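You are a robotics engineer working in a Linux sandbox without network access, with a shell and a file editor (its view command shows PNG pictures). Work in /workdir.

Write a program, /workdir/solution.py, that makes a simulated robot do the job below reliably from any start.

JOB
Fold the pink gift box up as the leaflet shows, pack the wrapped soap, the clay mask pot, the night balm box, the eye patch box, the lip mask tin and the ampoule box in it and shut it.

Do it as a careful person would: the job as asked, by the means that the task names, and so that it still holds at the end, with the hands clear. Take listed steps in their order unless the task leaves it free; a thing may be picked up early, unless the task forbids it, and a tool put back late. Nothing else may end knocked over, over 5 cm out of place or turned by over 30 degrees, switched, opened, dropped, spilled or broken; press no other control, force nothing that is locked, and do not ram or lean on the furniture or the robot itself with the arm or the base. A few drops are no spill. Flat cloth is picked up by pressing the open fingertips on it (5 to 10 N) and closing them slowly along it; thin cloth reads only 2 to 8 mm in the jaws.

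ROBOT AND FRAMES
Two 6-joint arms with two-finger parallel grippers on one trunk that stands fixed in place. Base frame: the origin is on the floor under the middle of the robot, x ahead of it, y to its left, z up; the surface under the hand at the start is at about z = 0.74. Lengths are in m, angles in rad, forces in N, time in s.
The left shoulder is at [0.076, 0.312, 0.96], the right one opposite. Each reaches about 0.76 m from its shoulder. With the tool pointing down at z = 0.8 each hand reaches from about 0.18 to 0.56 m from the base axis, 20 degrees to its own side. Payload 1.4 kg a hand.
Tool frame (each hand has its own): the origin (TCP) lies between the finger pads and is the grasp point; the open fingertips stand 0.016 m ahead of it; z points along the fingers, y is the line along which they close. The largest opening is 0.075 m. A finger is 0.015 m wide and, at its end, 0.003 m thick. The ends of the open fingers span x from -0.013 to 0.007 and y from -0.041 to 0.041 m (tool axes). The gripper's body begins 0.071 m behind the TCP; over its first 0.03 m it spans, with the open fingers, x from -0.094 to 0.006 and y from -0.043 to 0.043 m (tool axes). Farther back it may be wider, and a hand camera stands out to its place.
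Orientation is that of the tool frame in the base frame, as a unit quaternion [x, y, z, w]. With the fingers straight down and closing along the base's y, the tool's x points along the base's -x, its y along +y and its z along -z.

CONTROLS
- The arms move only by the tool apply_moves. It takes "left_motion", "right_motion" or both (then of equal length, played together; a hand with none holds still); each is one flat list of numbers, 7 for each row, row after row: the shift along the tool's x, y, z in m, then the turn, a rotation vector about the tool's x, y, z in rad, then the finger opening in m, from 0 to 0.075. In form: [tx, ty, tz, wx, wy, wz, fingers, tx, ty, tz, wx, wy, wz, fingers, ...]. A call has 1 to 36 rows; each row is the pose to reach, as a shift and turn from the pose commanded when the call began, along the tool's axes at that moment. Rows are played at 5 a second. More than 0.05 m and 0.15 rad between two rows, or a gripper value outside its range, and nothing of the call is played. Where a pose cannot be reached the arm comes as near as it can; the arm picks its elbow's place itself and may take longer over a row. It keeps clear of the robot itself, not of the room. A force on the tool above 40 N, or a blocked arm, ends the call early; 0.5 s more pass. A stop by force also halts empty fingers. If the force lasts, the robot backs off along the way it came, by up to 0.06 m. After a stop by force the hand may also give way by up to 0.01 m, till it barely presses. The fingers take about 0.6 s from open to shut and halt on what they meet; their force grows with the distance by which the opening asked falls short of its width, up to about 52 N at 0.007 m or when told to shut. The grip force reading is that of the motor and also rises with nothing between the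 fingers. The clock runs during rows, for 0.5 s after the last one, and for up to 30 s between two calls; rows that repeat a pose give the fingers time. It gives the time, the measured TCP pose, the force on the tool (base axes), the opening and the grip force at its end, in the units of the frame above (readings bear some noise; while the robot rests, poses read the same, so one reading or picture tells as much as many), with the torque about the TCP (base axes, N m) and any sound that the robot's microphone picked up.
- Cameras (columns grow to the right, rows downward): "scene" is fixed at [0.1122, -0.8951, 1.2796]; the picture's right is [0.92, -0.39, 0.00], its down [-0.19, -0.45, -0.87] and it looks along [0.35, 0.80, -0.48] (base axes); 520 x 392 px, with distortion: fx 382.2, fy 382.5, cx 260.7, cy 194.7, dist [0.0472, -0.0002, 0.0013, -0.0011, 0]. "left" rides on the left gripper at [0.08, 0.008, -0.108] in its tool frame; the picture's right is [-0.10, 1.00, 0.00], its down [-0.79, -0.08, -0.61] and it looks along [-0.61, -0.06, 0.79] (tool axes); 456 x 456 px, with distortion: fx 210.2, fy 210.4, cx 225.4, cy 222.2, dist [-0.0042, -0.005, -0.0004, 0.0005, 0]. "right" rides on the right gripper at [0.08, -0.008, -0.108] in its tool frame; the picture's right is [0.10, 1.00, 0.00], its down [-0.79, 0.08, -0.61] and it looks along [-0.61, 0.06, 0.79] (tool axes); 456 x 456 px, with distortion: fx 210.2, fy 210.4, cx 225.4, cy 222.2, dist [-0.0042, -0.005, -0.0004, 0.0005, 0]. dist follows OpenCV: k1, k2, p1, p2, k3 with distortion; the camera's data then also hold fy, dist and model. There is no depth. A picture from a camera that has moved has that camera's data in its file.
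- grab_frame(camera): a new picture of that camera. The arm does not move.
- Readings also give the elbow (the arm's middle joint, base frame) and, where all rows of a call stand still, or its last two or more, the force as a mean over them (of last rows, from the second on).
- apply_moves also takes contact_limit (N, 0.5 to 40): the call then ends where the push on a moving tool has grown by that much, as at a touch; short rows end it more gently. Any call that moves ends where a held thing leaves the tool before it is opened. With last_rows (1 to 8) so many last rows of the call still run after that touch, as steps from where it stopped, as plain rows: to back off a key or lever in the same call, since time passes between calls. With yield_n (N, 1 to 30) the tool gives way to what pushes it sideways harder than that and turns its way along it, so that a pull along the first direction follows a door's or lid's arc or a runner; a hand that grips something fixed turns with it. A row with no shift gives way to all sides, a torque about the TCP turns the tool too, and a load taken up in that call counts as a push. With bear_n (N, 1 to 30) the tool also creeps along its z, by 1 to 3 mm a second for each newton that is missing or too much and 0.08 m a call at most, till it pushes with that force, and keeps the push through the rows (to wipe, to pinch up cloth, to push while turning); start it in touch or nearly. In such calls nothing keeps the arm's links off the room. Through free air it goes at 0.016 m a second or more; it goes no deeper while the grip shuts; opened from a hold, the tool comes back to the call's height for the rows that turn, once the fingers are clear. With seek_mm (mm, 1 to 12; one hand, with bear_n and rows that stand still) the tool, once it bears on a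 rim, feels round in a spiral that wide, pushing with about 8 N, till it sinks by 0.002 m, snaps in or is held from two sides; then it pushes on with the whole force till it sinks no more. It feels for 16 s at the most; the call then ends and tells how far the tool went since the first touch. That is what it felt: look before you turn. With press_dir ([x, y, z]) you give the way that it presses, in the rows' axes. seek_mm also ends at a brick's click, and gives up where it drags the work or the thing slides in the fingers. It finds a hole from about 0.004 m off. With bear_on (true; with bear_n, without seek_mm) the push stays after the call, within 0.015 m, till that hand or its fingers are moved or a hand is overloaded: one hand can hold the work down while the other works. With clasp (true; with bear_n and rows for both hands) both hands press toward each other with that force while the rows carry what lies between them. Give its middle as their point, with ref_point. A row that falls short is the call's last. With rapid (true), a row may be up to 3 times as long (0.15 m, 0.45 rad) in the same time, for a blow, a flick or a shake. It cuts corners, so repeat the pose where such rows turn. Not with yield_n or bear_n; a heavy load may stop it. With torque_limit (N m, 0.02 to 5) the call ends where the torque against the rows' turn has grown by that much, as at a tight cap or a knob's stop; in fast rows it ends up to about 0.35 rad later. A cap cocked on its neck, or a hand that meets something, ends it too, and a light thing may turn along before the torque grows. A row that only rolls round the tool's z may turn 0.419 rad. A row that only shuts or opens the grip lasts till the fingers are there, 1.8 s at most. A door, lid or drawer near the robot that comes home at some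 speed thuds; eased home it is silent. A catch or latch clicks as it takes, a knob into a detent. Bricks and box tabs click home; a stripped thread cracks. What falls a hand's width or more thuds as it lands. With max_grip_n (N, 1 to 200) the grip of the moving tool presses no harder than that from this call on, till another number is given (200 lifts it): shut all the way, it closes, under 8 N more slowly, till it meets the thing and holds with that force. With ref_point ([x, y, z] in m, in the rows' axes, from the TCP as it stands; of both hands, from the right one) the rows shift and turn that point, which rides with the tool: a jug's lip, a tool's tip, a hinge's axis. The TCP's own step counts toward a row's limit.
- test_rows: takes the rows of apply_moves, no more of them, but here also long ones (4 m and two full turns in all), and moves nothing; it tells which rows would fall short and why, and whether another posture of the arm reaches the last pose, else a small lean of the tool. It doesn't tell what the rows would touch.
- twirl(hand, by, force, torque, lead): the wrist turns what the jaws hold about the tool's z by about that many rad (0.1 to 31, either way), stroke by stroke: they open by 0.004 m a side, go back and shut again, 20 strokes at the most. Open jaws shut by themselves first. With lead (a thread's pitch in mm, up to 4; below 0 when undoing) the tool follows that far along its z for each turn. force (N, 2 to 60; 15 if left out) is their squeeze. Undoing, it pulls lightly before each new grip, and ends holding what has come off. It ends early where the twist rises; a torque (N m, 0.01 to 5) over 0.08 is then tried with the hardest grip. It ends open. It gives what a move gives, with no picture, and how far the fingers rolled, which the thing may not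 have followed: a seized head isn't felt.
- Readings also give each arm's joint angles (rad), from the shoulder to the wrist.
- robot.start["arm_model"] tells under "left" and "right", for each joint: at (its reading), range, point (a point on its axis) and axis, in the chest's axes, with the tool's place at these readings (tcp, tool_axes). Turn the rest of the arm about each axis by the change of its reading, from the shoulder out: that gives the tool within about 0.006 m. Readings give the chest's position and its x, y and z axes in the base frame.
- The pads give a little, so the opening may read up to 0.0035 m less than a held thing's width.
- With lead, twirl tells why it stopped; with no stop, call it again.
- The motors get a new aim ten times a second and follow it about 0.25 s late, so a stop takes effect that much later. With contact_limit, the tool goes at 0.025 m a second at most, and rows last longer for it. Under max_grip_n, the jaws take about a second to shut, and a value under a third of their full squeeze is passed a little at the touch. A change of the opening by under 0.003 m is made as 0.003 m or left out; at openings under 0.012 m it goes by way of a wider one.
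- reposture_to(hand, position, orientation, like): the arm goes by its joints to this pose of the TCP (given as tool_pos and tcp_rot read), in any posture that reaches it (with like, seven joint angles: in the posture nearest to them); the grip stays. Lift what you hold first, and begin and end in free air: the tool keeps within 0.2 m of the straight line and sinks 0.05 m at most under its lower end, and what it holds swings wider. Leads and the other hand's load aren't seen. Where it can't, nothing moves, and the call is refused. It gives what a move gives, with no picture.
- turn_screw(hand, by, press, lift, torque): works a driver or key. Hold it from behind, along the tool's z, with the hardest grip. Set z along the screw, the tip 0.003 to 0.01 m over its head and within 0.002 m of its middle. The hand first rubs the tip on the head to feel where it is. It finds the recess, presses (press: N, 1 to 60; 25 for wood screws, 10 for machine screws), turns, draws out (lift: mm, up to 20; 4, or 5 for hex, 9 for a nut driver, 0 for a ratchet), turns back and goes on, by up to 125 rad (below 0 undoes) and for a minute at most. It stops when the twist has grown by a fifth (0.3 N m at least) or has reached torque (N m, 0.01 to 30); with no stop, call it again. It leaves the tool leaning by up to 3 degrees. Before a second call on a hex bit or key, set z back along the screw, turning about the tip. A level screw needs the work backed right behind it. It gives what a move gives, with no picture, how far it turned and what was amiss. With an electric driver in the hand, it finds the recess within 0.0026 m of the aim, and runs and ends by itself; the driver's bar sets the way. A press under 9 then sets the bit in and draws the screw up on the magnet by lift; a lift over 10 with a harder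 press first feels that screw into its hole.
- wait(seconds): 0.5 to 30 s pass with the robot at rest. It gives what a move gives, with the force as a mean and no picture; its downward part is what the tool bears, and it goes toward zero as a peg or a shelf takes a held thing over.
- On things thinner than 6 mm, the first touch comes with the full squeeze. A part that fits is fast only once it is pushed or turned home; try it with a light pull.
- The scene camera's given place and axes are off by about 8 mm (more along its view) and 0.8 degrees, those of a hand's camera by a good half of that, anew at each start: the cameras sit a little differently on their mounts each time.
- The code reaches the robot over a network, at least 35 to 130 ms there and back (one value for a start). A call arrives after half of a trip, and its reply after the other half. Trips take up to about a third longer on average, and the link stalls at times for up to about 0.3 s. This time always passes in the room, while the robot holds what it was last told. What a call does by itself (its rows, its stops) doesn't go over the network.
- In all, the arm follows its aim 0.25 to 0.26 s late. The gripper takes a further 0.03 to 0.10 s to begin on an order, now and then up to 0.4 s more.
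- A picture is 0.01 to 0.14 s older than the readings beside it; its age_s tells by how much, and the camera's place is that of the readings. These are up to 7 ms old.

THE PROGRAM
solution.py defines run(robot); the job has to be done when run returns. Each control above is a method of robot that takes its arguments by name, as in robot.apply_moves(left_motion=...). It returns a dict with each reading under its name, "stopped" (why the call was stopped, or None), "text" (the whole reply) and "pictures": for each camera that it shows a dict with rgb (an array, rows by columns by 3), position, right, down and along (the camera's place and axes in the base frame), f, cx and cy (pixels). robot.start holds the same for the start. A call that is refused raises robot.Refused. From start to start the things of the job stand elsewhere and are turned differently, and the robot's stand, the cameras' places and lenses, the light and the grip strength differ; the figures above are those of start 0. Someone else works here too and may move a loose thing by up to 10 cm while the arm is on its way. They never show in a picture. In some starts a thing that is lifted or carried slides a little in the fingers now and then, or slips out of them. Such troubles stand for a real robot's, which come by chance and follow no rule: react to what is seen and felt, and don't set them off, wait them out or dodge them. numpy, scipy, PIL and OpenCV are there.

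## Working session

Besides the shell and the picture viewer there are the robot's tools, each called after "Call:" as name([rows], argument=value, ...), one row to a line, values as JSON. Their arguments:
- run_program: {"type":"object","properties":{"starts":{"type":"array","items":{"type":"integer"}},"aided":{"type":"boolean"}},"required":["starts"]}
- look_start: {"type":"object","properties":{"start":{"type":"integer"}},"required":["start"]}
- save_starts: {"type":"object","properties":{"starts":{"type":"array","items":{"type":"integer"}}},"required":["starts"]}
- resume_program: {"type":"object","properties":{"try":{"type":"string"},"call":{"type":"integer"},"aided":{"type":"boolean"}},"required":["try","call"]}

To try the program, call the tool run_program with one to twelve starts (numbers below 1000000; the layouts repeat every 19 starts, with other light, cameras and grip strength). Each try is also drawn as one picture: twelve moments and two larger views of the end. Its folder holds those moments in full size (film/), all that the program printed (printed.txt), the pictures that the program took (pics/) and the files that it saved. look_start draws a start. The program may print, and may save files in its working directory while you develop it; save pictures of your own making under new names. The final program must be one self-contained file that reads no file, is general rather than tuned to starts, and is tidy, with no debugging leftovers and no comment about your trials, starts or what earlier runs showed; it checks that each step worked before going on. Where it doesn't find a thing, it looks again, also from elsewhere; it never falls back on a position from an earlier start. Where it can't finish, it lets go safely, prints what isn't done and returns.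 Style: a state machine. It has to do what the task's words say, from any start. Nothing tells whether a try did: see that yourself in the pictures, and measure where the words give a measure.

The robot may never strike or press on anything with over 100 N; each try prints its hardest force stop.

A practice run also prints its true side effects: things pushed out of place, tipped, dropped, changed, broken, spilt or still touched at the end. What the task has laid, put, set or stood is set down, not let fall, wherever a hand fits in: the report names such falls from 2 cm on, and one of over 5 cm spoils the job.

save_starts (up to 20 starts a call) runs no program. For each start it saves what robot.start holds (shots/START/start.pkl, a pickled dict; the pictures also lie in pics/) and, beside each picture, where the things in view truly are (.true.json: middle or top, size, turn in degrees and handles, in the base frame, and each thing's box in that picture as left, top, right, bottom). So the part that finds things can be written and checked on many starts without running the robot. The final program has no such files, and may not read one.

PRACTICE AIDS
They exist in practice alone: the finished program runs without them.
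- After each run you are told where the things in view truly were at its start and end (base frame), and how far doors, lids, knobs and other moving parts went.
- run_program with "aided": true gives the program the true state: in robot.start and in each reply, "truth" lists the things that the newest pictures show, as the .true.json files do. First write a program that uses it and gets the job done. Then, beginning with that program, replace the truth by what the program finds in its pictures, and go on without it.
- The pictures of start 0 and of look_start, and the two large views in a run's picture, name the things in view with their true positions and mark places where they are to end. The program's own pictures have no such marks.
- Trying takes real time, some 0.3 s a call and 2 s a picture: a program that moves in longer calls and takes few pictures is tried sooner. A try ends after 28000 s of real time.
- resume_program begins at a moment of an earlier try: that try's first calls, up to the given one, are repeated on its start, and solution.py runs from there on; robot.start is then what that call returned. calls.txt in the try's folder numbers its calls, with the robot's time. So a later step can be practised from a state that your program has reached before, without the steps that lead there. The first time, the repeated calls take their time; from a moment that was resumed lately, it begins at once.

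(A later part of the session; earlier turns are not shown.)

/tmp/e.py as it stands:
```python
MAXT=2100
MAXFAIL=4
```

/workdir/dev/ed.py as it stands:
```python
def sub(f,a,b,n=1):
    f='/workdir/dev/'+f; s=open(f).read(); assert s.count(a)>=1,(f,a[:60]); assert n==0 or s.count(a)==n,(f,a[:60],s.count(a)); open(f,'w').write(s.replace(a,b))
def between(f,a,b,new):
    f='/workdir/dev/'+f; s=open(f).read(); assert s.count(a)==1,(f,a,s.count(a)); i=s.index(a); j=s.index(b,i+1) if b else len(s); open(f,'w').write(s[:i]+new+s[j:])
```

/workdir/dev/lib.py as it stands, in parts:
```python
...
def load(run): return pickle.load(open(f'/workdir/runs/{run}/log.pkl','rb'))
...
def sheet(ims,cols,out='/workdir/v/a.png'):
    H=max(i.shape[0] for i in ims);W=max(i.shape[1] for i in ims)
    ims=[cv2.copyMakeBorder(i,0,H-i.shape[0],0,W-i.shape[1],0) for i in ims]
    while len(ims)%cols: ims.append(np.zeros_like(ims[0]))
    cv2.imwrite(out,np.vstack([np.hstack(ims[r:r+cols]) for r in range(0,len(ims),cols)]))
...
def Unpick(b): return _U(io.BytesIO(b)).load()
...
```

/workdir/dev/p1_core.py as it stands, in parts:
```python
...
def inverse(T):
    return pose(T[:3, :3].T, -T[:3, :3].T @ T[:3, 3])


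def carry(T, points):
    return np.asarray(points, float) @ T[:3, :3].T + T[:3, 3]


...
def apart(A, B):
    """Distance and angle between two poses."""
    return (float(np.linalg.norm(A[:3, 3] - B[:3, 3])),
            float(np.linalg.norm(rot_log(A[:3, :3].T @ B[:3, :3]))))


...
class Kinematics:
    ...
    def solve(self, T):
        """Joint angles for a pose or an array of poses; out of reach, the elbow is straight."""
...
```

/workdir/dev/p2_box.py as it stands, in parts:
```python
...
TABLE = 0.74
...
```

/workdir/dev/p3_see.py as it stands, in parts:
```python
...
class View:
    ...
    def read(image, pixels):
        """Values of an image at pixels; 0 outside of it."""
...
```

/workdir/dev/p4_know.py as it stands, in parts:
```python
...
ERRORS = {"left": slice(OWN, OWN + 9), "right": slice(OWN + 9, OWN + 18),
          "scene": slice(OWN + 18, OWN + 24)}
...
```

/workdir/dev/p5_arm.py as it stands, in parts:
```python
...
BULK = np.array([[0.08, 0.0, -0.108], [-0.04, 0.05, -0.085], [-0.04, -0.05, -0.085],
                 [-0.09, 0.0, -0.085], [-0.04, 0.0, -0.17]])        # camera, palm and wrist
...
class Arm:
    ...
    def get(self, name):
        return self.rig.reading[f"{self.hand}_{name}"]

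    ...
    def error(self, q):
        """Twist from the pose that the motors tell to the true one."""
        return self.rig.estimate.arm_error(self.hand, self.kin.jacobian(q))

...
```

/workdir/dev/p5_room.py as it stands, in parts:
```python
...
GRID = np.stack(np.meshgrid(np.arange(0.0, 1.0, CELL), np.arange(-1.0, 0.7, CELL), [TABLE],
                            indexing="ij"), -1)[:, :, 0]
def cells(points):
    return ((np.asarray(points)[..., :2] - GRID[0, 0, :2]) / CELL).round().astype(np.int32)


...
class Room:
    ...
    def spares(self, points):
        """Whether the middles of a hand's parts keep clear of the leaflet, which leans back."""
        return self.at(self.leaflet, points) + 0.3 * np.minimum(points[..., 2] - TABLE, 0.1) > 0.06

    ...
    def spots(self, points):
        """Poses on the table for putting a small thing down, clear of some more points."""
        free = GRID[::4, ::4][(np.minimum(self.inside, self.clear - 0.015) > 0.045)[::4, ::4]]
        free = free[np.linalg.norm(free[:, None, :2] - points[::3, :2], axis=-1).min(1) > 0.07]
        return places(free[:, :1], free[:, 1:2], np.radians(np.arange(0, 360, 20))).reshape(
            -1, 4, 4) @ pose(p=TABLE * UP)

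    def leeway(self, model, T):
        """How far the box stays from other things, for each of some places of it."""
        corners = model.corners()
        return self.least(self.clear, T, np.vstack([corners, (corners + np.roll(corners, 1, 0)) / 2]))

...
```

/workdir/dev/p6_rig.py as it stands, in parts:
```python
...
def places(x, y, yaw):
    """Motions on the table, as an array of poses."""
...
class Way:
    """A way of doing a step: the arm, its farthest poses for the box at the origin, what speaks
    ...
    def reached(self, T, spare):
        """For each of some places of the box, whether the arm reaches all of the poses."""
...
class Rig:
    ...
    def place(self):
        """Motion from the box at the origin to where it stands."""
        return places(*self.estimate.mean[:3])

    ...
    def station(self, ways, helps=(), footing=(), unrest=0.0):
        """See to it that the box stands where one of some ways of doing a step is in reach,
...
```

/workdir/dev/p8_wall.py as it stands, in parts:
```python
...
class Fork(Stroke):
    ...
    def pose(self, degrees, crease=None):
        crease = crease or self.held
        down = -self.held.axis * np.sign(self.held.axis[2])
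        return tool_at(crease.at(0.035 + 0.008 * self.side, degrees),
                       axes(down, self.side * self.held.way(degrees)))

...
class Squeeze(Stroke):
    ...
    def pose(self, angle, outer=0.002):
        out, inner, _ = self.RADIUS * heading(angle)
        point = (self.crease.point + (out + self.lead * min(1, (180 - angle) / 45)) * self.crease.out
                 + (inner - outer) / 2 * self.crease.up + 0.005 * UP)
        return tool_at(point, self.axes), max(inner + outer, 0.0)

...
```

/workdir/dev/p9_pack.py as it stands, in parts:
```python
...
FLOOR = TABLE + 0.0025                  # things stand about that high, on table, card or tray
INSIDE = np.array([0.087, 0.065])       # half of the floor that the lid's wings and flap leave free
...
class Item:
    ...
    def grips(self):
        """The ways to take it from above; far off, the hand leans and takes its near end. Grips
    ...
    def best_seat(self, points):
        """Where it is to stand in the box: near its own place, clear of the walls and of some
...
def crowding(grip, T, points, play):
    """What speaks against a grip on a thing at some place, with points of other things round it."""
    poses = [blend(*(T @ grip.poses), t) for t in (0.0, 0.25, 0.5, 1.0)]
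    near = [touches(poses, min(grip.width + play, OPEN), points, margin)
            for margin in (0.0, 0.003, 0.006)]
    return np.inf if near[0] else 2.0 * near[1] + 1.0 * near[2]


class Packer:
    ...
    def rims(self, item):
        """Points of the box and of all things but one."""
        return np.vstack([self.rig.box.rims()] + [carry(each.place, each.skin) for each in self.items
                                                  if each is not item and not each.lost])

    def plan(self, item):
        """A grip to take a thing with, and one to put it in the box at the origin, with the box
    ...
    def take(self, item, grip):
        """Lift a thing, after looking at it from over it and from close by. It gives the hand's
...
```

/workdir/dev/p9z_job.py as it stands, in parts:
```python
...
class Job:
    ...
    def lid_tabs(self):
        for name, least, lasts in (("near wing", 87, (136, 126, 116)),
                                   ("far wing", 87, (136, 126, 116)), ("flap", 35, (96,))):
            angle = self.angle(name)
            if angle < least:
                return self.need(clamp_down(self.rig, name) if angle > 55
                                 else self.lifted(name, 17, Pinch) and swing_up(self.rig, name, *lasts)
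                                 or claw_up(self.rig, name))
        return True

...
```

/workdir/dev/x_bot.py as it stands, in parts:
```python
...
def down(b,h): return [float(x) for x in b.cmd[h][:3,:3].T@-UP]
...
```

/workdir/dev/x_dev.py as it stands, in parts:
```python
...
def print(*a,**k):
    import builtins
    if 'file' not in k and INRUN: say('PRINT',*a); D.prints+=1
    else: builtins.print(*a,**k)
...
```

```bash
cd /workdir; cat dev/p9_pack.py
```

```text
# ---------------------------------------------------------------- packing

PINCH = np.array([-0.001, 0.0, 0.009])  # where the pads hold a thing, tool frame
CARRY = 0.075                           # height at which things are carried
FLOOR = TABLE + 0.0025                  # things stand about that high, on table, card or tray
INSIDE = np.array([0.087, 0.065])       # half of the floor that the lid's wings and flap leave free
WOODS = (0.12, -0.33), (0.27, -0.43)    # tints of the table and the tray
CARDS = (0.38, 0.03), (0.48, 0.06)      # of the card, in the light and in the shade
GREY = (-0.06, -0.09)
GOODS = (("lip mask tin", (42, 42, 18), (0.95, 0.08), (0, 32)),     # size, tint, place in the box
         ("eye patch box", (56, 44, 20), (-0.32, 0.45), (55, -29)),
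         ("clay mask pot", (46, 46, 22), GREY, (-56, 33)),
         ("wrapped soap", (60, 42, 22), (0.21, -1.05), (-55, -30)),
         ("night balm box", (46, 46, 22), (0.28, 0.45), (56, 33)),
         ("ampoule box", (60, 34, 18), (-0.45, -0.45), (0, -30)))


class Item:
    """A thing to pack. Its poses are those of the middle of its bottom."""

    def __init__(self, rig, name, size, tint, slot):
        self.rig, self.name, self.size, self.tint = rig, name, np.array(size) / 1000, tint
        self.slot, self.is_round = np.array(slot) / 1000, name.endswith(("tin", "pot"))
        self.period = 15 if self.is_round else 90 if size[0] == size[1] else 180    # of its looks
        self.spot = self.seat = None        # where it was last seen: outside, or in the box
        self.first = None                   # where it was first seen
        self.lost, self.packed, self.misses = True, False, 0
        corners = np.array([[1, 1, 0], [-1, 1, 0], [-1, -1, 0], [1, -1, 0]])
        ring = ([heading(a) for a in range(0, 360, 12)] if self.is_round
                else np.linspace(corners, np.roll(corners, 1, 0), 10).reshape(-1, 3))
        self.rim = (np.array(ring) / 2 + UP) * self.size
        self.skin = np.vstack([self.rim, self.rim * [1, 1, 0]])

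    @property
    def place(self):
        return self.spot if self.seat is None else self.rig.place @ self.seat

    @place.setter
    def place(self, T):
        seat = inverse(self.rig.place) @ T
        self.spot, self.seat = (None, seat) if (np.abs(seat[:2, 3]) < INSIDE).all() else (T, None)
        self.lost, self.first = False, T if self.first is None else self.first

    def votes(self, view):
        """For each pixel, from 1 where it has this thing's tint to -1 where it has another. Grey
        may be the gloss on any of them, and card is expected only about the box."""
        def off(*tints):
            return np.min([np.hypot(*np.moveaxis(view.tint - np.float32(tint), -1, 0))
                           for tint in tints], 0)
        rival = off(*WOODS, *[tint for _, _, tint, _ in GOODS if tint not in (self.tint, GREY)])
        bare = copy.copy(view)
        bare.free = np.full(rival.shape, not self.lost, np.uint8)
        for polygon in np.split(self.rig.box.corners(), CORNER_SPLITS):
            bare.hide(polygon, 12)
        rival = np.where(bare.free, rival, np.minimum(rival, off(*CARDS)))
        return np.clip((rival - off(self.tint)) / 0.12 + 0.3, -1, 1) * view.free

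    def patch(self, view, votes):
        """The point of the table where a patch of its tint and of about its size is."""
        flat = view.read(votes + 1, view.project(GRID + self.size[2] * UP)) - 1
        _, labels, stats, _ = cv2.connectedComponentsWithStats(opened(flat > 0.2, 2))
        flat[stats[labels, cv2.CC_STAT_AREA] > 5 * self.size[0] * self.size[1] / CELL ** 2] = -1
        score, room = 2 * cv2.blur(flat, (7, 7)) - cv2.blur(flat, (17, 17)), self.rig.room
        score -= 9 * ((room.inside < 0.015) | (room.leaflet < 0.04 * self.is_round))
        if not self.lost:
            score -= 10 * np.maximum(np.linalg.norm(GRID - self.place[:3, 3], axis=-1) - 0.11, 0)
        return GRID[np.unravel_index(np.argmax(score), score.shape)]

    def sight(self, view):
        """Where a picture shows it, or None. Its outline holds all of its tint, and its top has
        that tint more surely than its sides, which may be dark."""
        votes = self.votes(view)
        tinted, other, first = np.maximum(votes, 0), np.minimum(votes, 0), self.patch(view, votes)
        sides = 0.15 if self.is_round else 0.33
        whole, top = tinted + sides * other, (1 - 2 * sides) * other

        def outline(state, points):
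            pixels = view.project(carry(places(*state), points + FLOOR * UP))
            return cv2.convexHull(np.int32(8 * np.clip(pixels, -200, 700)))

        def within(state, points, image):
            mask = cv2.fillConvexPoly(np.zeros(image.shape, np.uint8), outline(state, points), 1,
                                      shift=3)
            return cv2.mean(image, mask)[0] * cv2.countNonZero(mask)

        def merit(state):
            return within(state, self.skin, whole) + within(state, self.rim, top)

        def climb(state, steps, moves):
            for step in steps:
                for _ in range(8):
                    state, before = max(state + step * np.vstack([0 * state, moves, -moves]),
                                        key=merit), state
                    if (state == before).all():
                        break
            return state
        moves = np.diag([1, 1, 30 * (not self.is_round)])
        yaw = 0.0 if self.lost else math.atan2(*self.place[1::-1, 0])
        turns = sorted(np.radians(np.arange(-72, 91, 18)), key=abs)[:self.period // 18 or 1]
        state = max((climb(np.r_[first[:2], yaw + by], (0.005, 0.002), moves[:2]) for by in turns),
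                    key=merit)
        state = climb(state, (0.002, 0.001, 0.0005), moves)
        shown = within(state, self.rim, view.free)
        ring, foreign = (np.diff([within(state, self.skin * [grown, grown, 1], image)
                                  for grown in (1.15, 1.7)])[0] for image in (view.free, -other))
        if (shown > 0.65 * cv2.contourArea(outline(state, self.rim)) / 64 + 10
                and merit(state) > 0.45 * shown and foreign > 0.8 * max(ring, 0.8 * shown)):
            return places(*state) @ pose(p=FLOOR * UP)
        return None

    def notice(self, view, sought):
        """Keep where a hand's picture shows it, from near by and from above; tell if it does.
        A lost thing is taken for seen only about a point where things are sought."""
        T = None if self.lost and sought is None else self.sight(view)
        if T is None:
            return False
        way = view.pose[:3, 3] - T[:3, 3]
        if unit(way)[2] < 0.47 or (np.linalg.norm(T[:3, 3] - sought) > 0.17 if self.lost
                                   else np.linalg.norm(way) > 0.32):
            return False
        if not self.packed or apart(T, self.place)[0] < 0.03:
            self.place = T
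        return True

    def grips(self):
        """The ways to take it from above; far off, the hand leans and takes its near end. Grips
        of one kind hold it alike."""
        found = []
        for degrees in range(0, 360, min(self.period, 90)):
            for pitch, near in ((0, 0), (10, 0), (20, 0), (30, 0), (37, 0), (40, 0.01), (43, 0.014)):
                if not (near and self.is_round):
                    width = self.size[int(degrees % 180 == 0)]
                    T = tool_at(near * heading(degrees) + (0.013 + 0.0001 * pitch) * UP,
                                upright(degrees, pitch), PINCH)
                    over = shifted(T, (CARRY - 0.005) * UP + 0.0005 * pitch * heading(degrees))
                    found += [Way(arm, [T, over], 0.05 * pitch + 50 * (width - self.size[1]),
                                  width=width, kind=(arm, pitch, degrees % self.period))
                              for arm in self.rig.arms.values()]
        return found

    def best_seat(self, points):
        """Where it is to stand in the box: near its own place, clear of the walls and of some
        points of other things, or else on top of them."""
        u, v = np.meshgrid(np.arange(-0.07, 0.071, 0.002), np.arange(-0.046, 0.047, 0.002))
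        middles, half = np.c_[u.ravel(), v.ravel()], self.size[1::-1] / 2
        off = np.abs(points[:, :2] - middles[:, None])
        gaps = np.linalg.norm(off, axis=-1) - half[0] if self.is_round else (off - half).max(-1)
        gap = np.minimum(gaps.min(1, initial=1), (INSIDE - half - np.abs(middles)).min(1) + 0.003)
        cost = np.linalg.norm(middles - self.slot, axis=1) + 3 * np.maximum(0.007 - gap, 0)
        best = np.argmin(cost + (gap < 0.002))
        return pose(turn(UP, math.pi / 2), [*middles[best], FLOOR] if gap[best] >= 0.002
                    else [*self.slot, FLOOR + 0.022])


def crowding(grip, T, points, play):
    """What speaks against a grip on a thing at some place, with points of other things round it."""
    poses = [blend(*(T @ grip.poses), t) for t in (0.0, 0.25, 0.5, 1.0)]
    near = [touches(poses, min(grip.width + play, OPEN), points, margin)
            for margin in (0.0, 0.003, 0.006)]
    return np.inf if near[0] else 2.0 * near[1] + 1.0 * near[2]


class Packer:
    """Brings the goods into the box."""

    def __init__(self, rig):
        self.rig, self.items = rig, [Item(rig, *details) for details in GOODS]

    def behold(self, arm, item, sought=None):
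        """Look at the things from where a hand is, and tell whether one of them is seen."""
        view = self.rig.view(arm.hand)
        return {each: each.notice(view, sought) for each in self.items}[item]

    def search(self, item):
        """Look for a thing where it was, where the scene camera shows it and the other lost
        ones, and all round."""
        rig = self.rig
        rig.withdraw()
        scene = rig.view("scene")
        guesses = {each: each.sight(scene) for each in self.items if each.lost}
        crowd = [T[:3, 3] for T in [*guesses.values(), *self.first_places] if T is not None]
        middle = np.median(crowd or [rig.place[:3, 3]], 0)
        likely = [T[:3, 3] for T in (item.place, guesses[item]) if T is not None]
        likely.insert(len(likely) if self.first_places else 0, middle)
        table = GRID[::28, ::28][(rig.room.inside > 0.03)[::28, ::28]]
        table = table[np.argsort(np.linalg.norm(table - middle, axis=1))]
        for point in [*likely, *table[table[:, 0] < 0.72][:10]]:
            arm = rig.left if point[1] > -0.15 else rig.right
            point = np.r_[point[:2] + rig.dice.normal(0, 0.01, 2), TABLE]
            rig.face(arm, point, arm.goal)
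            if self.behold(arm, item, point):
                return
        raise Trouble(f"the {item.name} isn't in sight")

    @property
    def first_places(self):
        return [each.first for each in self.items if each.first is not None]

    def rims(self, item):
        """Points of the box and of all things but one."""
        return np.vstack([self.rig.box.rims()] + [carry(each.place, each.skin) for each in self.items
                                                  if each is not item and not each.lost])

    def plan(self, item):
        """A grip to take a thing with, and one to put it in the box at the origin, with the box
        standing within its reach. It gives None where there is no such pair."""
        rig, grips, rims, takes = self.rig, item.grips(), self.rims(item), {}
        for grip in grips:
            if grip.reached(item.place[None], 0.0)[0]:
                takes[grip] = (grip.price(item.place) + crowding(grip, item.place, rims, 0.016)
                               + 2 * (not grip.reached(item.place[None], 0.008)[0])
                               + rig.dice.uniform(0, 1.5 * item.misses))
        takes = {grip: takes[grip] for grip in sorted(takes, key=takes.get) if takes[grip] < np.inf}
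        if not takes:
            return None
        kinds = {grip.kind: takes[grip] - min(takes.values()) for grip in reversed(takes)}
        rims = carry(inverse(rig.place), rims)
        seat = item.best_seat(rims[(np.abs(rims[:, :2]) < INSIDE).all(1) & (rims[:, 2] < FLOOR + 0.025)])
        puts = [Way(grip.arm, seat @ grip.poses, kind=grip.kind, width=grip.width, seat=seat,
                    cost=grip.cost + crowding(grip, seat, rims, 0.004) + min(kinds.get(grip.kind, 6), 6))
                for grip in grips]
        before = rig.place
        team = rig.station([put for put in puts if put.cost < np.inf])
        if not team or apart(before, rig.place)[0] > 0:
            return None
        put = team[0]
        if put.kind in kinds:
            return next(grip for grip in takes if grip.kind == put.kind), put
        return self.layover(item, takes, [grip for grip in grips if grip.kind == put.kind])

    def layover(self, item, takes, later):
        """A grip, and a free place where it leaves a thing within the reach of some later grips."""
        rims = self.rims(item)
        spots = self.rig.room.spots(rims)
        tray = cdist(spots[:, :3, 3], [T[:3, 3] for T in self.first_places]).min(1) < 0.12
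        spots = spots[~tray]
        spots = spots[np.any([grip.reached(spots, 0.012) for grip in later], 0)]
        spots = spots[np.argsort(np.linalg.norm(spots[:, :3, 3] - item.place[:3, 3], axis=1))]
        for grip in takes:
            for T in spots[grip.reached(spots, 0.008)][:200]:
                if crowding(grip, T, rims, 0.03) == 0:
                    return grip, Way(grip.arm, T @ grip.poses, width=grip.width, seat=None, spot=T)
        return None

    def take(self, item, grip):
        """Lift a thing, after looking at it from over it and from close by. It gives the hand's
        poses there, or None if the thing has to be approached anew."""
        arm, opening, seen = grip.arm, min(grip.width + 0.022, OPEN), False
        self.rig.reach(arm, item.place @ grip.poses[1], opening)
        for height in (0.4, 0.0):
            before = item.place
            seen |= self.behold(arm, item)
            shift, angle = apart(before, item.place)
            if shift > 0.025 or angle > 0.35 or not (seen or height):
                item.lost, item.misses = not seen, item.misses + 1
                return arm.move(before @ grip.poses[1])
            T, over = item.place @ grip.poses
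            arm.move(blend(T, over, height), step=0.012 + 0.03 * height, hold=1)
            arm.settle(0.0015 if height else 0.004)
        arm.move(width=0, hold=2, max_grip_n=10)
        if abs(arm.get("gripper_width") - grip.width + 0.001) > 0.005:
            item.misses += 1
            arm.move(width=opening, hold=2, max_grip_n=200)
            return arm.move(over)
        arm.laden = True
        arm.move(blend(T, over, 0.3), over, step=0.02)
        return T, over

    @staticmethod
    def set_down(arm, T, over, width):
        arm.move(blend(T, over, 0.4), step=0.025, hold=1)
        arm.settle()
        arm.move(T, step=0.012, hold=1)
        if arm.tool()[2, 3] > T[2, 3] + 0.012:
            raise Trouble("something is in the way of setting down")
        arm.laden = False
        arm.move(width=width + 0.005, hold=2, max_grip_n=200)
        arm.move(blend(T, over, 0.3), over, step=0.02)

    def deliver(self, item, put):
        rig, arm = self.rig, put.arm
        rig.reach(arm, put.poses[1] if put.seat is None else rig.place @ put.poses[1], 0.0)
        if put.seat is None:
            self.set_down(arm, *put.poses, put.width)
            item.place = put.spot
        else:
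            rig.glance(arm)
            self.set_down(arm, *rig.place @ put.poses, put.width)
            item.place, item.packed = rig.place @ put.seat, True
        self.behold(arm, item)

    def fetch(self, item, grip, put):
        """Carry a thing; if that fails, it is put back."""
        rig, arm, origin = self.rig, grip.arm, None
        try:
            origin = self.take(item, grip)
            if origin:
                self.deliver(item, put)
        except Trouble as trouble:
            item.misses += 1
            if origin and arm.laden and not isinstance(trouble, Slip):
                rig.reach(arm, origin[1], 0.0)
                self.set_down(arm, *origin, grip.width)
            item.lost = not item.packed
            raise

    def step(self):
        """Do the next thing; it tells when all is packed."""
        waiting = [item for item in self.items if not item.packed]
        for item in sorted(waiting, key=lambda item: (not item.lost, item.seat is None, item.misses // 3)):
            if item.lost:
                return self.search(item)
            before = self.rig.place
            plan = self.plan(item)
            if plan:
                return self.fetch(item, *plan)
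            if apart(before, self.rig.place)[0] > 0:
                return False
            if item.seat is not None:
                item.packed = True
                return False
        for item in waiting:
            item.lost = True
        if waiting:
            raise Trouble(f"the {waiting[0].name} can't be brought to the box")
        return True
```

```bash
cd /workdir; cat dev/p5_room.py | sed -n 1,103p; grep -n "TURN pack" runs/077_start10/log.txt | sed -n 8,14p; cat /tmp/dryp.py
```

```text
# ---------------------------------------------------------------- the table

CELL = 0.005
PAPER = np.array([-0.08, 0.22])         # tint of the leaflet against that of the table
GRID = np.stack(np.meshgrid(np.arange(0.0, 1.0, CELL), np.arange(-1.0, 0.7, CELL), [TABLE],
                            indexing="ij"), -1)[:, :, 0]


def cells(points):
    return ((np.asarray(points)[..., :2] - GRID[0, 0, :2]) / CELL).round().astype(np.int32)


def opened(mask, size):
    return cv2.morphologyEx(mask.astype(np.uint8), cv2.MORPH_OPEN, np.ones((size, size), np.uint8))


def closed(mask, size):
    return cv2.morphologyEx(mask.astype(np.uint8), cv2.MORPH_CLOSE, np.ones((size, size), np.uint8))


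def largest(mask):
    """The largest connected part of a mask."""
    count, labels, stats, _ = cv2.connectedComponentsWithStats(mask.astype(np.uint8))
    return labels == (1 + np.argmax(stats[1:, cv2.CC_STAT_AREA]) if count > 1 else -1)


def hull(mask):
    filled = np.zeros(mask.shape, np.uint8)
    if mask.any():
        cv2.fillConvexPoly(filled, cv2.convexHull(cv2.findNonZero(mask.astype(np.uint8))), 1)
    return filled > 0


def distances(mask):
    """For each cell of the table's map, how far it is from the nearest cell outside a mask."""
    return cv2.distanceTransform(mask.astype(np.uint8), cv2.DIST_L2, 5) * CELL


class Room:
    """A map of where the table bears the box, and of what is in its way."""

    def __init__(self, view, box):
        """From a picture of the whole table, whose colour is that round the box."""
        pixels, card = view.project(GRID), np.zeros(GRID.shape[:2], np.uint8)
        for polygon in np.split(cells(box.corners())[:, ::-1], CORNER_SPLITS):
            cv2.fillConvexPoly(card, polygon, 1)
        tint, light = view.read(view.tint, pixels), view.read(view.light, pixels)
        off = distances(card == 0)
        ring = (off > 0.015) & (off < 0.1) & (light > 2) & (GRID[..., 0] > box.x - 0.05)
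        odd = np.linalg.norm(tint - np.median(tint[ring], 0), axis=-1)
        dark = np.median(light[ring]) - light
        wood = opened((odd < 0.08) & (dark < 0.6), 5)
        labels = cv2.connectedComponents(wood | (off < 0.025))[1]
        wood &= labels == labels[tuple(cells([box.x, box.y]))]
        self.inside = distances(hull(wood)) - CELL
        things = opened((odd > 0.15) & (off > 0.015) & (self.inside > 0.02), 3)
        self.clear = distances((closed(things, 9) == 0) & (GRID[..., 0] > SLAB - 0.055))
        paper = np.linalg.norm(tint - np.median(tint[ring], 0) - PAPER, axis=-1) < 0.13
        paper = hull(largest(closed(opened(paper & (dark < 0.5) & (self.inside > 0), 2), 3)))
        foot = np.where(paper, GRID[..., 0], np.inf).min(0)
        self.leaflet = distances(~paper | (foot > foot.min() + 0.07))

    @staticmethod
    def at(field, points):
        """The value of a map under each of some points."""
        where = np.clip(cells(points), 0, np.array(field.shape) - 1)
        return field[where[..., 0], where[..., 1]]

    def least(self, field, T, points):
        """The least value of a map under some points, for each of some motions."""
        where = T[:, :2, :3] @ np.asarray(points).T + T[:, :2, 3:]
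        return self.at(field, where.swapaxes(1, 2)).min(1)

    def spares(self, points):
        """Whether the middles of a hand's parts keep clear of the leaflet, which leans back."""
        return self.at(self.leaflet, points) + 0.3 * np.minimum(points[..., 2] - TABLE, 0.1) > 0.06

    def bears(self, T, points, spare):
        return self.least(self.inside, T, points) > spare if len(points) else True

    def spots(self, points):
        """Poses on the table for putting a small thing down, clear of some more points."""
        free = GRID[::4, ::4][(np.minimum(self.inside, self.clear - 0.015) > 0.045)[::4, ::4]]
        free = free[np.linalg.norm(free[:, None, :2] - points[::3, :2], axis=-1).min(1) > 0.07]
        return places(free[:, :1], free[:, 1:2], np.radians(np.arange(0, 360, 20))).reshape(
            -1, 4, 4) @ pose(p=TABLE * UP)

    def leeway(self, model, T):
        """How far the box stays from other things, for each of some places of it."""
        corners = model.corners()
        return self.least(self.clear, T, np.vstack([corners, (corners + np.roll(corners, 1, 0)) / 2]))

    def passable(self, model, now, shifts):
        """Which shifts of x, y and yaw keep the box on the table and clear of other things."""
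        good = np.ones(len(shifts), bool)
        for measure, least in ((lambda T: self.least(self.inside, T, [[0, 0, 0], [0, -0.1, 0]]), 0.05),
                               (lambda T: self.leeway(model, T), 0.014)):
            least = min(least, measure(places(*now)[None])[0])
            for t in (1.0, 0.66, 0.33):
                good[good] = measure(places(*(now + t * shifts[good]).T)) >= least
        return good
1024:#988 TURN pack 7 t=1504
1031:#994 TURN pack 8 t=1515
1037:#1001 TURN pack 9 t=1525
1043:#1005 TURN pack 10 t=1534
1049:#1012 TURN pack 11 t=1546
1055:#1016 TURN pack 12 t=1556
1061:#1023 TURN pack 13 t=1568
exec(open('/workdir/dev/lib.py').read())
PREP=pickle.load(open('/tmp/prep.pkl','rb'))
def dry(k,at=None):
    r=R_(); r.start=start(k); job=Job(r); rig=job.rig; E=rig.estimate; out=[]; t0=time.time(); P=job.packer; TT=truth(k)
    pic,T,b=PREP[k]; v=View(pic); v.pose=T; E.place(Box(*b),0.001); rig.room=Room(v,rig.box)
    def slide(goal): out.append('>%.0f,%.0f,%.0f'%(goal[0]*100,goal[1]*100,np.degrees(goal[2]))); E.mean[:3]=goal
    rig.slide=slide
    for n in CREASES: E.mean[SLOT[n]]=np.radians({'back':40,'lid':5,'flap':45}.get(n,88))
    for it in P.items:
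        t=TT[it.name]; it.place=pose(turn(UP,math.radians(t['yaw'])),[*t['centre'][:2],FLOOR])
    def fetch(item,grip,put):
        out.append(f"{item.name[:3]}{grip.arm.hand[0]}{grip.kind[1]}"+('' if put.seat is not None else '@%.0f,%.0f'%tuple(put.spot[:2,3]*100))+(f'({put.cost:.0f})' if put.seat is not None else ''))
        if put.seat is None: item.place=put.spot
        else: item.place,item.packed=rig.place@put.seat,True
    P.fetch=fetch
    try:
        for _ in range(25):
            if P.step(): break
    except Trouble as e: out.append('TROUBLE '+str(e))
    print(k,'%.0f,%.0f,%.0f'%(b[0]*100,b[1]*100,np.degrees(b[2])),' '.join(out),'%.0fs'%(time.time()-t0),flush=True)
for k in eval(sys.argv[1]): dry(k)
```

View /workdir/runs/077_start10/film.png

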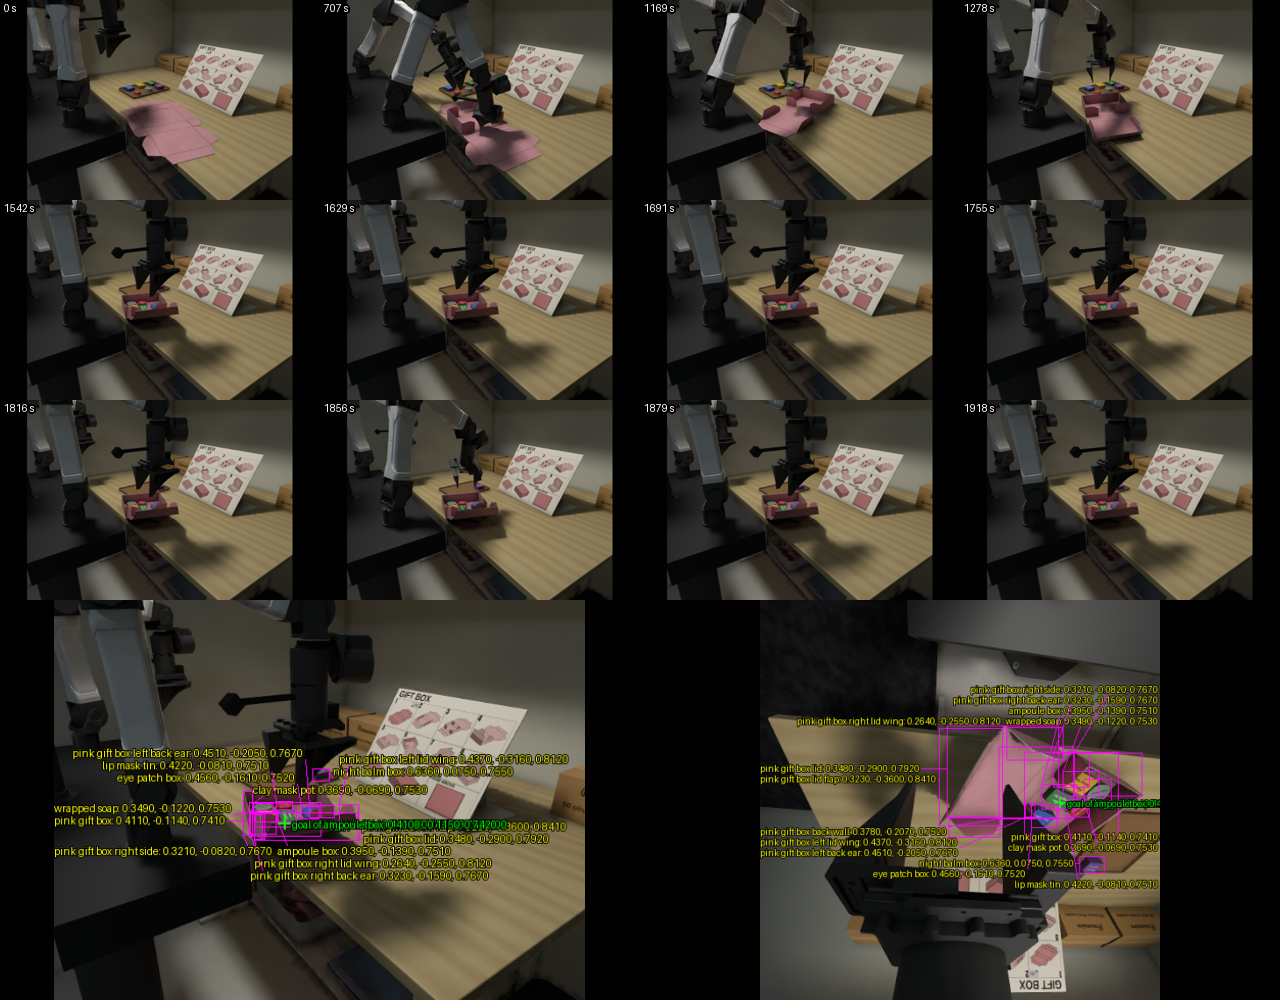

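```bash
cd /workdir; cat > /tmp/a.py <<'E'
exec(open('/workdir/dev/lib.py').read())
for run,n,name in (('077_start10',994,'night'),('077_start13',890,'night'),('077_start8',971,'amp')):
    L=load(run); n=max(k for k in L if k<=n and 'state' in L[k] and (k<n or run=='077_start10')); job=Unpick(L[n]['state']); rig=job.rig; P=job.packer
    it=[i for i in P.items if i.name.startswith(name)][0]; print(run,n,it.place[:3,3],math.degrees(math.atan2(it.place[1,0],it.place[0,0])),it.lost,rig.estimate.mean[:3])
    t=L[n]['T'][it.name]; print(t['centre'],t['yaw'])
    for g in it.grips():
        arm=g.arm; T=it.place@g.poses; error=rig.estimate.mean[ERRORS[arm.hand]]
        q=arm.kin.solve(T-pose(p=error[6:])+np.eye(4))-error[:6]; low,high=arm.kin.range.T
        if (q[:,2]>0.3).all():
            bulk=T[...,:3,:3]@BULK.T+T[...,:3,3:]
            print(arm.hand,g.kind[1:],'elbow',q[:,2].round(2),'lim',np.minimum(q-low,high-q).min(-1).round(2),'spares',rig.room.spares(bulk.swapaxes(-1,-2)).all(-1),'low',(bulk[...,2,:].min(-1)-TABLE).round(3),g.reached(it.place[None],0)[0],crowding(g,it.place,P.rims(it),0.016))
    print(error,rig.estimate.mean[ERRORS['left']])
E
python3 /tmp/a.py
```

```text
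077_start10 994 [0.642 0.077 0.742] -2.5783100780887045 True [ 0.414 -0.113 -0.349]
[0.636, 0.075, 0.755] -93.0
left (37, 0) elbow [0.75 0.86] lim [0.71 0.83] spares [ True  True] low [0.064 0.134] True 0.0
left (40, 0) elbow [1.  1.1] lim [0.9  1.07] spares [ True  True] low [0.057 0.127] True 0.0
left (43, 0) elbow [1.14 1.24] lim [0.96 1.16] spares [ True  True] low [0.05 0.12] True 0.0
[ 0.001 -0.002  0.005 -0.073  0.011 -0.001 -0.016  0.001  0.003] [-0.004  0.     0.001 -0.022 -0.003 -0.006 -0.005  0.001  0.   ]
077_start13 880 [0.594 0.079 0.742] -5.156620156177409 False [ 0.395 -0.088 -0.547]
[0.589, 0.079, 0.755] -94.0
left (0, 0) elbow [0.69 0.43] lim [-0.72 -0.72] spares [ True  True] low [0.109 0.179] False 0.0
left (20, 0) elbow [0.72 0.69] lim [0.69 0.61] spares [ True  True] low [0.1  0.17] True 0.0
left (30, 0) elbow [1.18 1.2 ] lim [1.03 1.03] spares [ True  True] low [0.079 0.149] True 0.0
left (37, 0) elbow [1.39 1.44] lim [1.12 1.28] spares [ True  True] low [0.064 0.134] True 0.0
left (40, 0) elbow [1.53 1.58] lim [1.17 1.28] spares [ True  True] low [0.057 0.127] True 0.0
left (43, 0) elbow [1.62 1.68] lim [1.2  1.26] spares [ True  True] low [0.05 0.12] True 0.0
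[ 0.004 -0.003  0.013 -0.001  0.016 -0.032  0.005  0.001  0.001] [-0.004  0.006  0.005  0.074 -0.004 -0.018  0.018  0.001  0.   ]
077_start8 950 [0.71  0.326 0.742] 91.71887338539247 False [ 0.521 -0.023 -0.785]
[0.706, 0.319, 0.753] -89.0
left (37, 90) elbow [0.75 0.88] lim [0.71 0.85] spares [ True  True] low [0.064 0.134] True 0.0
left (40, 90) elbow [1.01 1.13] lim [0.91 1.09] spares [ True  True] low [0.057 0.127] True 0.0
left (43, 90) elbow [1.16 1.27] lim [0.97 1.19] spares [ True  True] low [0.05 0.12] True 0.0
[ 0.    -0.     0.012  0.027  0.001  0.027  0.01  -0.002  0.001] [-0.003  0.006  0.01   0.069  0.02   0.022  0.016 -0.001  0.   ]
```

```bash
cd /workdir; cat > /tmp/a.py <<'E'
exec(open('/workdir/dev/lib.py').read())
ims=[]
for run,n,name in (('077_start10',994,'night'),('077_start13',890,'night'),('077_start8',971,'amp')):
    L=load(run); n=max(k for k in L if k<=n and 'state' in L[k] and (k<n or run=='077_start10')); job=Unpick(L[n]['state']); rig=job.rig; P=job.packer
    it=[i for i in P.items if i.name.startswith(name)][0]; it.lost=False
    def slide(goal): print('slide',goal); rig.estimate.mean[:3]=goal
    rig.slide=slide
    lay=P.layover
    def layover(item,takes,later):
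        r=lay(item,takes,later); print('layover',[g.kind[1:] for g in takes],'->',later[0].arm.hand,later[0].kind[1:],r and r[1].spot[:2,3]); 
        rims=P.rims(item); spots=rig.room.spots(rims); im=np.zeros(GRID.shape[:2]+(3,),np.uint8); im[rig.room.inside>0]=60; im[rig.room.clear==0]=(0,0,120)
        def mark(S,c):
            for T in S: im[tuple(cells(T[:3,3]))]=c; im[tuple(cells(T[:3,3])+[0,1])]=c;im[tuple(cells(T[:3,3])+[1,0])]=c
        mark(spots,(200,200,200)); mark(spots[np.any([g.reached(spots,0.012) for g in later],0)],(0,255,0)); S=spots[np.any([g.reached(spots,0.008) for g in takes],0)]
        for T in S: im[tuple(cells(T[:3,3])+[1,1])]=(255,0,0)
        for p in rims: im[tuple(cells(p))]=(255,0,255)
        for T in P.first_places: cv2.circle(im,tuple(int(v) for v in cells(T[:3,3])[::-1]),24,(0,255,255),1)
        ims.append(cv2.resize(im[:180,90:],None,fx=2.5,fy=2.5,interpolation=cv2.INTER_NEAREST)); return r
    P.layover=layover
    for _ in range(2):
        r=P.plan(it); print(run,r and (r[0].kind[1:],r[1].seat is not None))
        if r or ims and _==0 and run!='077_start13': break
sheet(ims,2)
E
python3 /tmp/a.py
```

```text
layover [(37, 0), (40, 0), (43, 0)] -> right (10, 0) None
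077_start10 None
slide [ 0.425 -0.133 -0.787]
077_start13 None
layover [(30, 0), (37, 0), (40, 0), (43, 0), (20, 0)] -> right (0, 0) None
077_start13 None
077_start8 ((40, 90), True)
```

View /workdir/v/a.png

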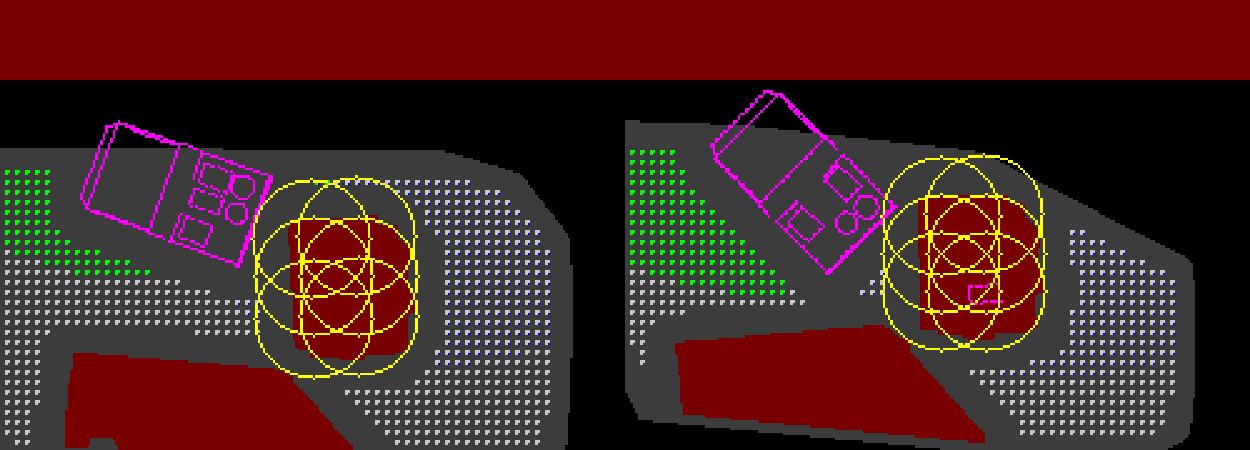

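```bash
cd /workdir; cat > /tmp/ed2.py <<'E'
exec(open('/workdir/dev/ed.py').read())
between('p9_pack.py','''        kinds = {grip.kind: takes[grip] - min''','''    def take(self''','''        spots = self.spots(rims)
        spots = spots[np.any([grip.reached(spots, 0.008) for grip in takes], 0)]
        direct = {grip.kind: takes[grip] - min(takes.values()) for grip in reversed(takes)}
        relayed = {grip.kind: 6.0 for grip in grips if grip.reached(spots, 0.012).any()}
        rims = carry(inverse(rig.place), rims)
        seat = item.best_seat(rims[(np.abs(rims[:, :2]) < INSIDE).all(1) & (rims[:, 2] < FLOOR + 0.025)])
        puts = [Way(grip.arm, seat @ grip.poses, kind=grip.kind, width=grip.width, seat=seat,
                    cost=grip.cost + crowding(grip, seat, rims, 0.004) + rig.dice.uniform(0, item.misses)
                    + min(kinds.get(grip.kind, np.inf) for kinds in (direct, relayed)))
                for grip in grips]
        before = rig.place
        team = rig.station([put for put in puts if put.cost < np.inf])
        if not team or apart(before, rig.place)[0] > 0:
            return None
        put = team[0]
        if put.kind in direct:
            return next(grip for grip in takes if grip.kind == put.kind), put
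        later = np.any([grip.reached(spots, 0.012) for grip in grips if grip.kind == put.kind], 0)
        return self.layover(item, takes, spots[later])

    def spots(self, rims):
        """Poses for laying a thing over: on the table, or where another one has been taken from."""
        firsts = np.array(self.first_places)[:, :3, 3]
        table = self.rig.room.spots()
        table = table[(cdist(table, firsts).min(1) > 0.12) & (cdist(table, rims[::3]).min(1) > 0.07)]
        free = np.vstack([table, firsts[cdist(firsts, rims).min(1) > 0.045]])
        T = places(free[:, :1], free[:, 1:2], np.radians(np.arange(0, 360, 20)))
        T[..., 2, 3] = free[:, 2:]
        return T.reshape(-1, 4, 4)

    def layover(self, item, takes, spots):
        """A grip, and the nearest of some spots where it can leave a thing."""
        rims = self.rims(item)
        spots = spots[np.argsort(np.linalg.norm(spots[:, :3, 3] - item.place[:3, 3], axis=1))]
        for grip in takes:
            for T in spots[grip.reached(spots, 0.008)][:200]:
                if crowding(grip, T, rims, 0.026) == 0:
                    return grip, Way(grip.arm, T @ grip.poses, width=grip.width, seat=None, spot=T)
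        return None

''')
between('p5_room.py','''    def spots(self, points):''','''    def leeway(''','''    def spots(self):
        """Points of the table where a small thing may be put down."""
        return GRID[::4, ::4][(np.minimum(self.inside, self.clear - 0.015) > 0.045)[::4, ::4]]

''')
sub('p9_pack.py','''0.05 * pitch + 50 * (width - self.size[1]),
                                  width=width,''','''cost,
                                  width=width,''')
sub('p9_pack.py','''                    found += [Way(arm, [T, over], cost,
                                  width=width, kind=(arm, pitch, degrees % self.period))
''','''                    cost = (0.05 * pitch + 0.15 * max(pitch - 20, 0) * (1 + self.is_round)
                            + 50 * (width - self.size[1]))
                    found += [Way(arm, [T, over], cost, width=width,
                                  kind=(arm, pitch, degrees % self.period))
''')
sub('p9_pack.py','''        for item in waiting:
            item.lost = True
''','''        for item in waiting:
            item.lost, item.misses = True, item.misses + 1
''')
sub('p9z_job.py','''("flap", 35, (96,))''','''("flap", 43, (108, 98))''')
E
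python3 /tmp/ed2.py; (python3 /tmp/dryp.py "range(0,10)" > /tmp/d1.txt 2>&1 &) ; python3 /tmp/dryp.py "range(10,19)" > /tmp/d2.txt 2>&1; sleep 20; cat /tmp/d1.txt /tmp/d2.txt
```

```text
0 42,-21,4 lipr20(2) eyel0@30,14 eyer0(0) clal0@46,-4 clar0(1) wral0@30,14 wrar0(0) nigl30@50,-4 nigr0(1) ampl20@48,-4 ampr0(0) 14s
1 41,-15,0 lipl20(2) eyel0@36,10 eyer0(0) clal20(2) >38,-10,-13 wral10(1) nigl30(7) ampl30(5) 8s
2 38,-12,-28 lipl0(0) eyel0@30,14 eyer0(0) clal0(1) wral10(1) nigl30@44,2 nigr10(2) ampl20(3) 7s
3 39,-29,19 lipr0(0) eyer20(3) clar0(1) wral0@38,2 wrar0(0) nigl20@38,2 nigr0(1) ampl10@38,2 ampr0(0) 12s
4 37,-28,-15 lipr0(0) eyel0@44,4 eyer0(0) clar20(4) wral0@44,4 wrar0(0) nigl30@50,-10 nigr0(1) ampl30@44,4 ampr0(0) 12s
5 44,-20,-4 lipl0@32,14 lipr0(0) eyel0@32,12 eyer0(0) >38,-15,-4 clal10(2) wral20(3) >35,-11,-4 nigl20(2) ampl20(2) 12s
6 36,-22,1 lipr0(0) eyel0@38,9 eyer0(0) clal20(3) wral0@38,9 wrar0(0) nigl30@48,-4 nigr0(1) ampl0@38,9 ampr0(0) 12s
7 45,-31,5 lipr0(0) eyel0@30,14 eyer0(0) clal0@44,5 clar0(1) wral0@30,14 wrar0(0) nigl30@52,-8 nigr0(1) ampl20@46,-8 ampr0(0) 15s
8 49,-12,-22 lipl0@40,8 lipr0(0) eyel0@40,6 eyer10(2) clal20(4) wral30@40,8 wrar0(0) nigl40@50,4 nigr20(2) ampl40@42,6 ampr0(0) 11s
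9 40,-28,-6 lipr0(0) eyel0@43,5 eyer0(0) clar20(4) wral0@43,5 wrar0(0) nigl30@48,-8 nigr0(1) ampl30@43,5 ampr0(0) 13s
10 44,-23,-14 lipr20(2) eyel0@36,10 eyer0(0) >41,-18,-14 clal20(2) wral0@36,10 wrar0(0) nigl37@50,-6 nigr10(2) ampl30@36,10 ampr0(0) 12s
11 41,-21,13 lipr0(0) eyel0@30,14 eyer0(0) clal0@42,-6 clar0(1) wral0@30,14 wrar0(0) nigl30@44,-6 nigr0(1) ampl20@44,-6 ampr0(0) 14s
12 40,-15,-7 lipl20(2) eyel0@32,12 eyer0(0) clal10(2) >37,-11,-7 wral10(1) nigl20(2) ampl20(3) 8s
13 45,-23,-14 lipr20(2) eyel0@34,-2 eyer0(0) clal0@42,-6 clar0(1) wral0@38,-4 wrar0(0) nigl30@50,-6 nigr0(1) ampl20@46,-6 ampr0(0) 12s
14 40,-10,1 lipl0(0) eyel0@34,12 eyer0(0) clal0(1) wral20(3) nigl20(2) ampl20@40,8 ampr0(0) 7s
15 50,-22,-5 lipl0@44,2 lipr0(0) eyel0@40,8 eyer0(0) clal30@50,-4 clar0(1) wral30@46,0 wrar0(0) nigl43@50,-4 nigr0(1) ampl43@50,-4 ampr0(0) 15s
16 39,-26,-21 lipr0(0) eyel0@30,10 eyer0(0) clar20(2) wral0@30,12 wrar0(0) nigl30@43,2 nigr10(2) ampl20@43,2 ampr0(0) 13s
17 42,-18,0 >39,-9,0 lipl0(0) eyel0@32,12 eyer0(0) clal0(1) wral10(1) nigl30(6) ampl20(3) 9s
18 32,-25,4 lipr0(0) eyer20(5) clar0(3) >35,-16,4 wral20(3) nigl20(2) ampl20@38,5 ampr0(0) 11s
```

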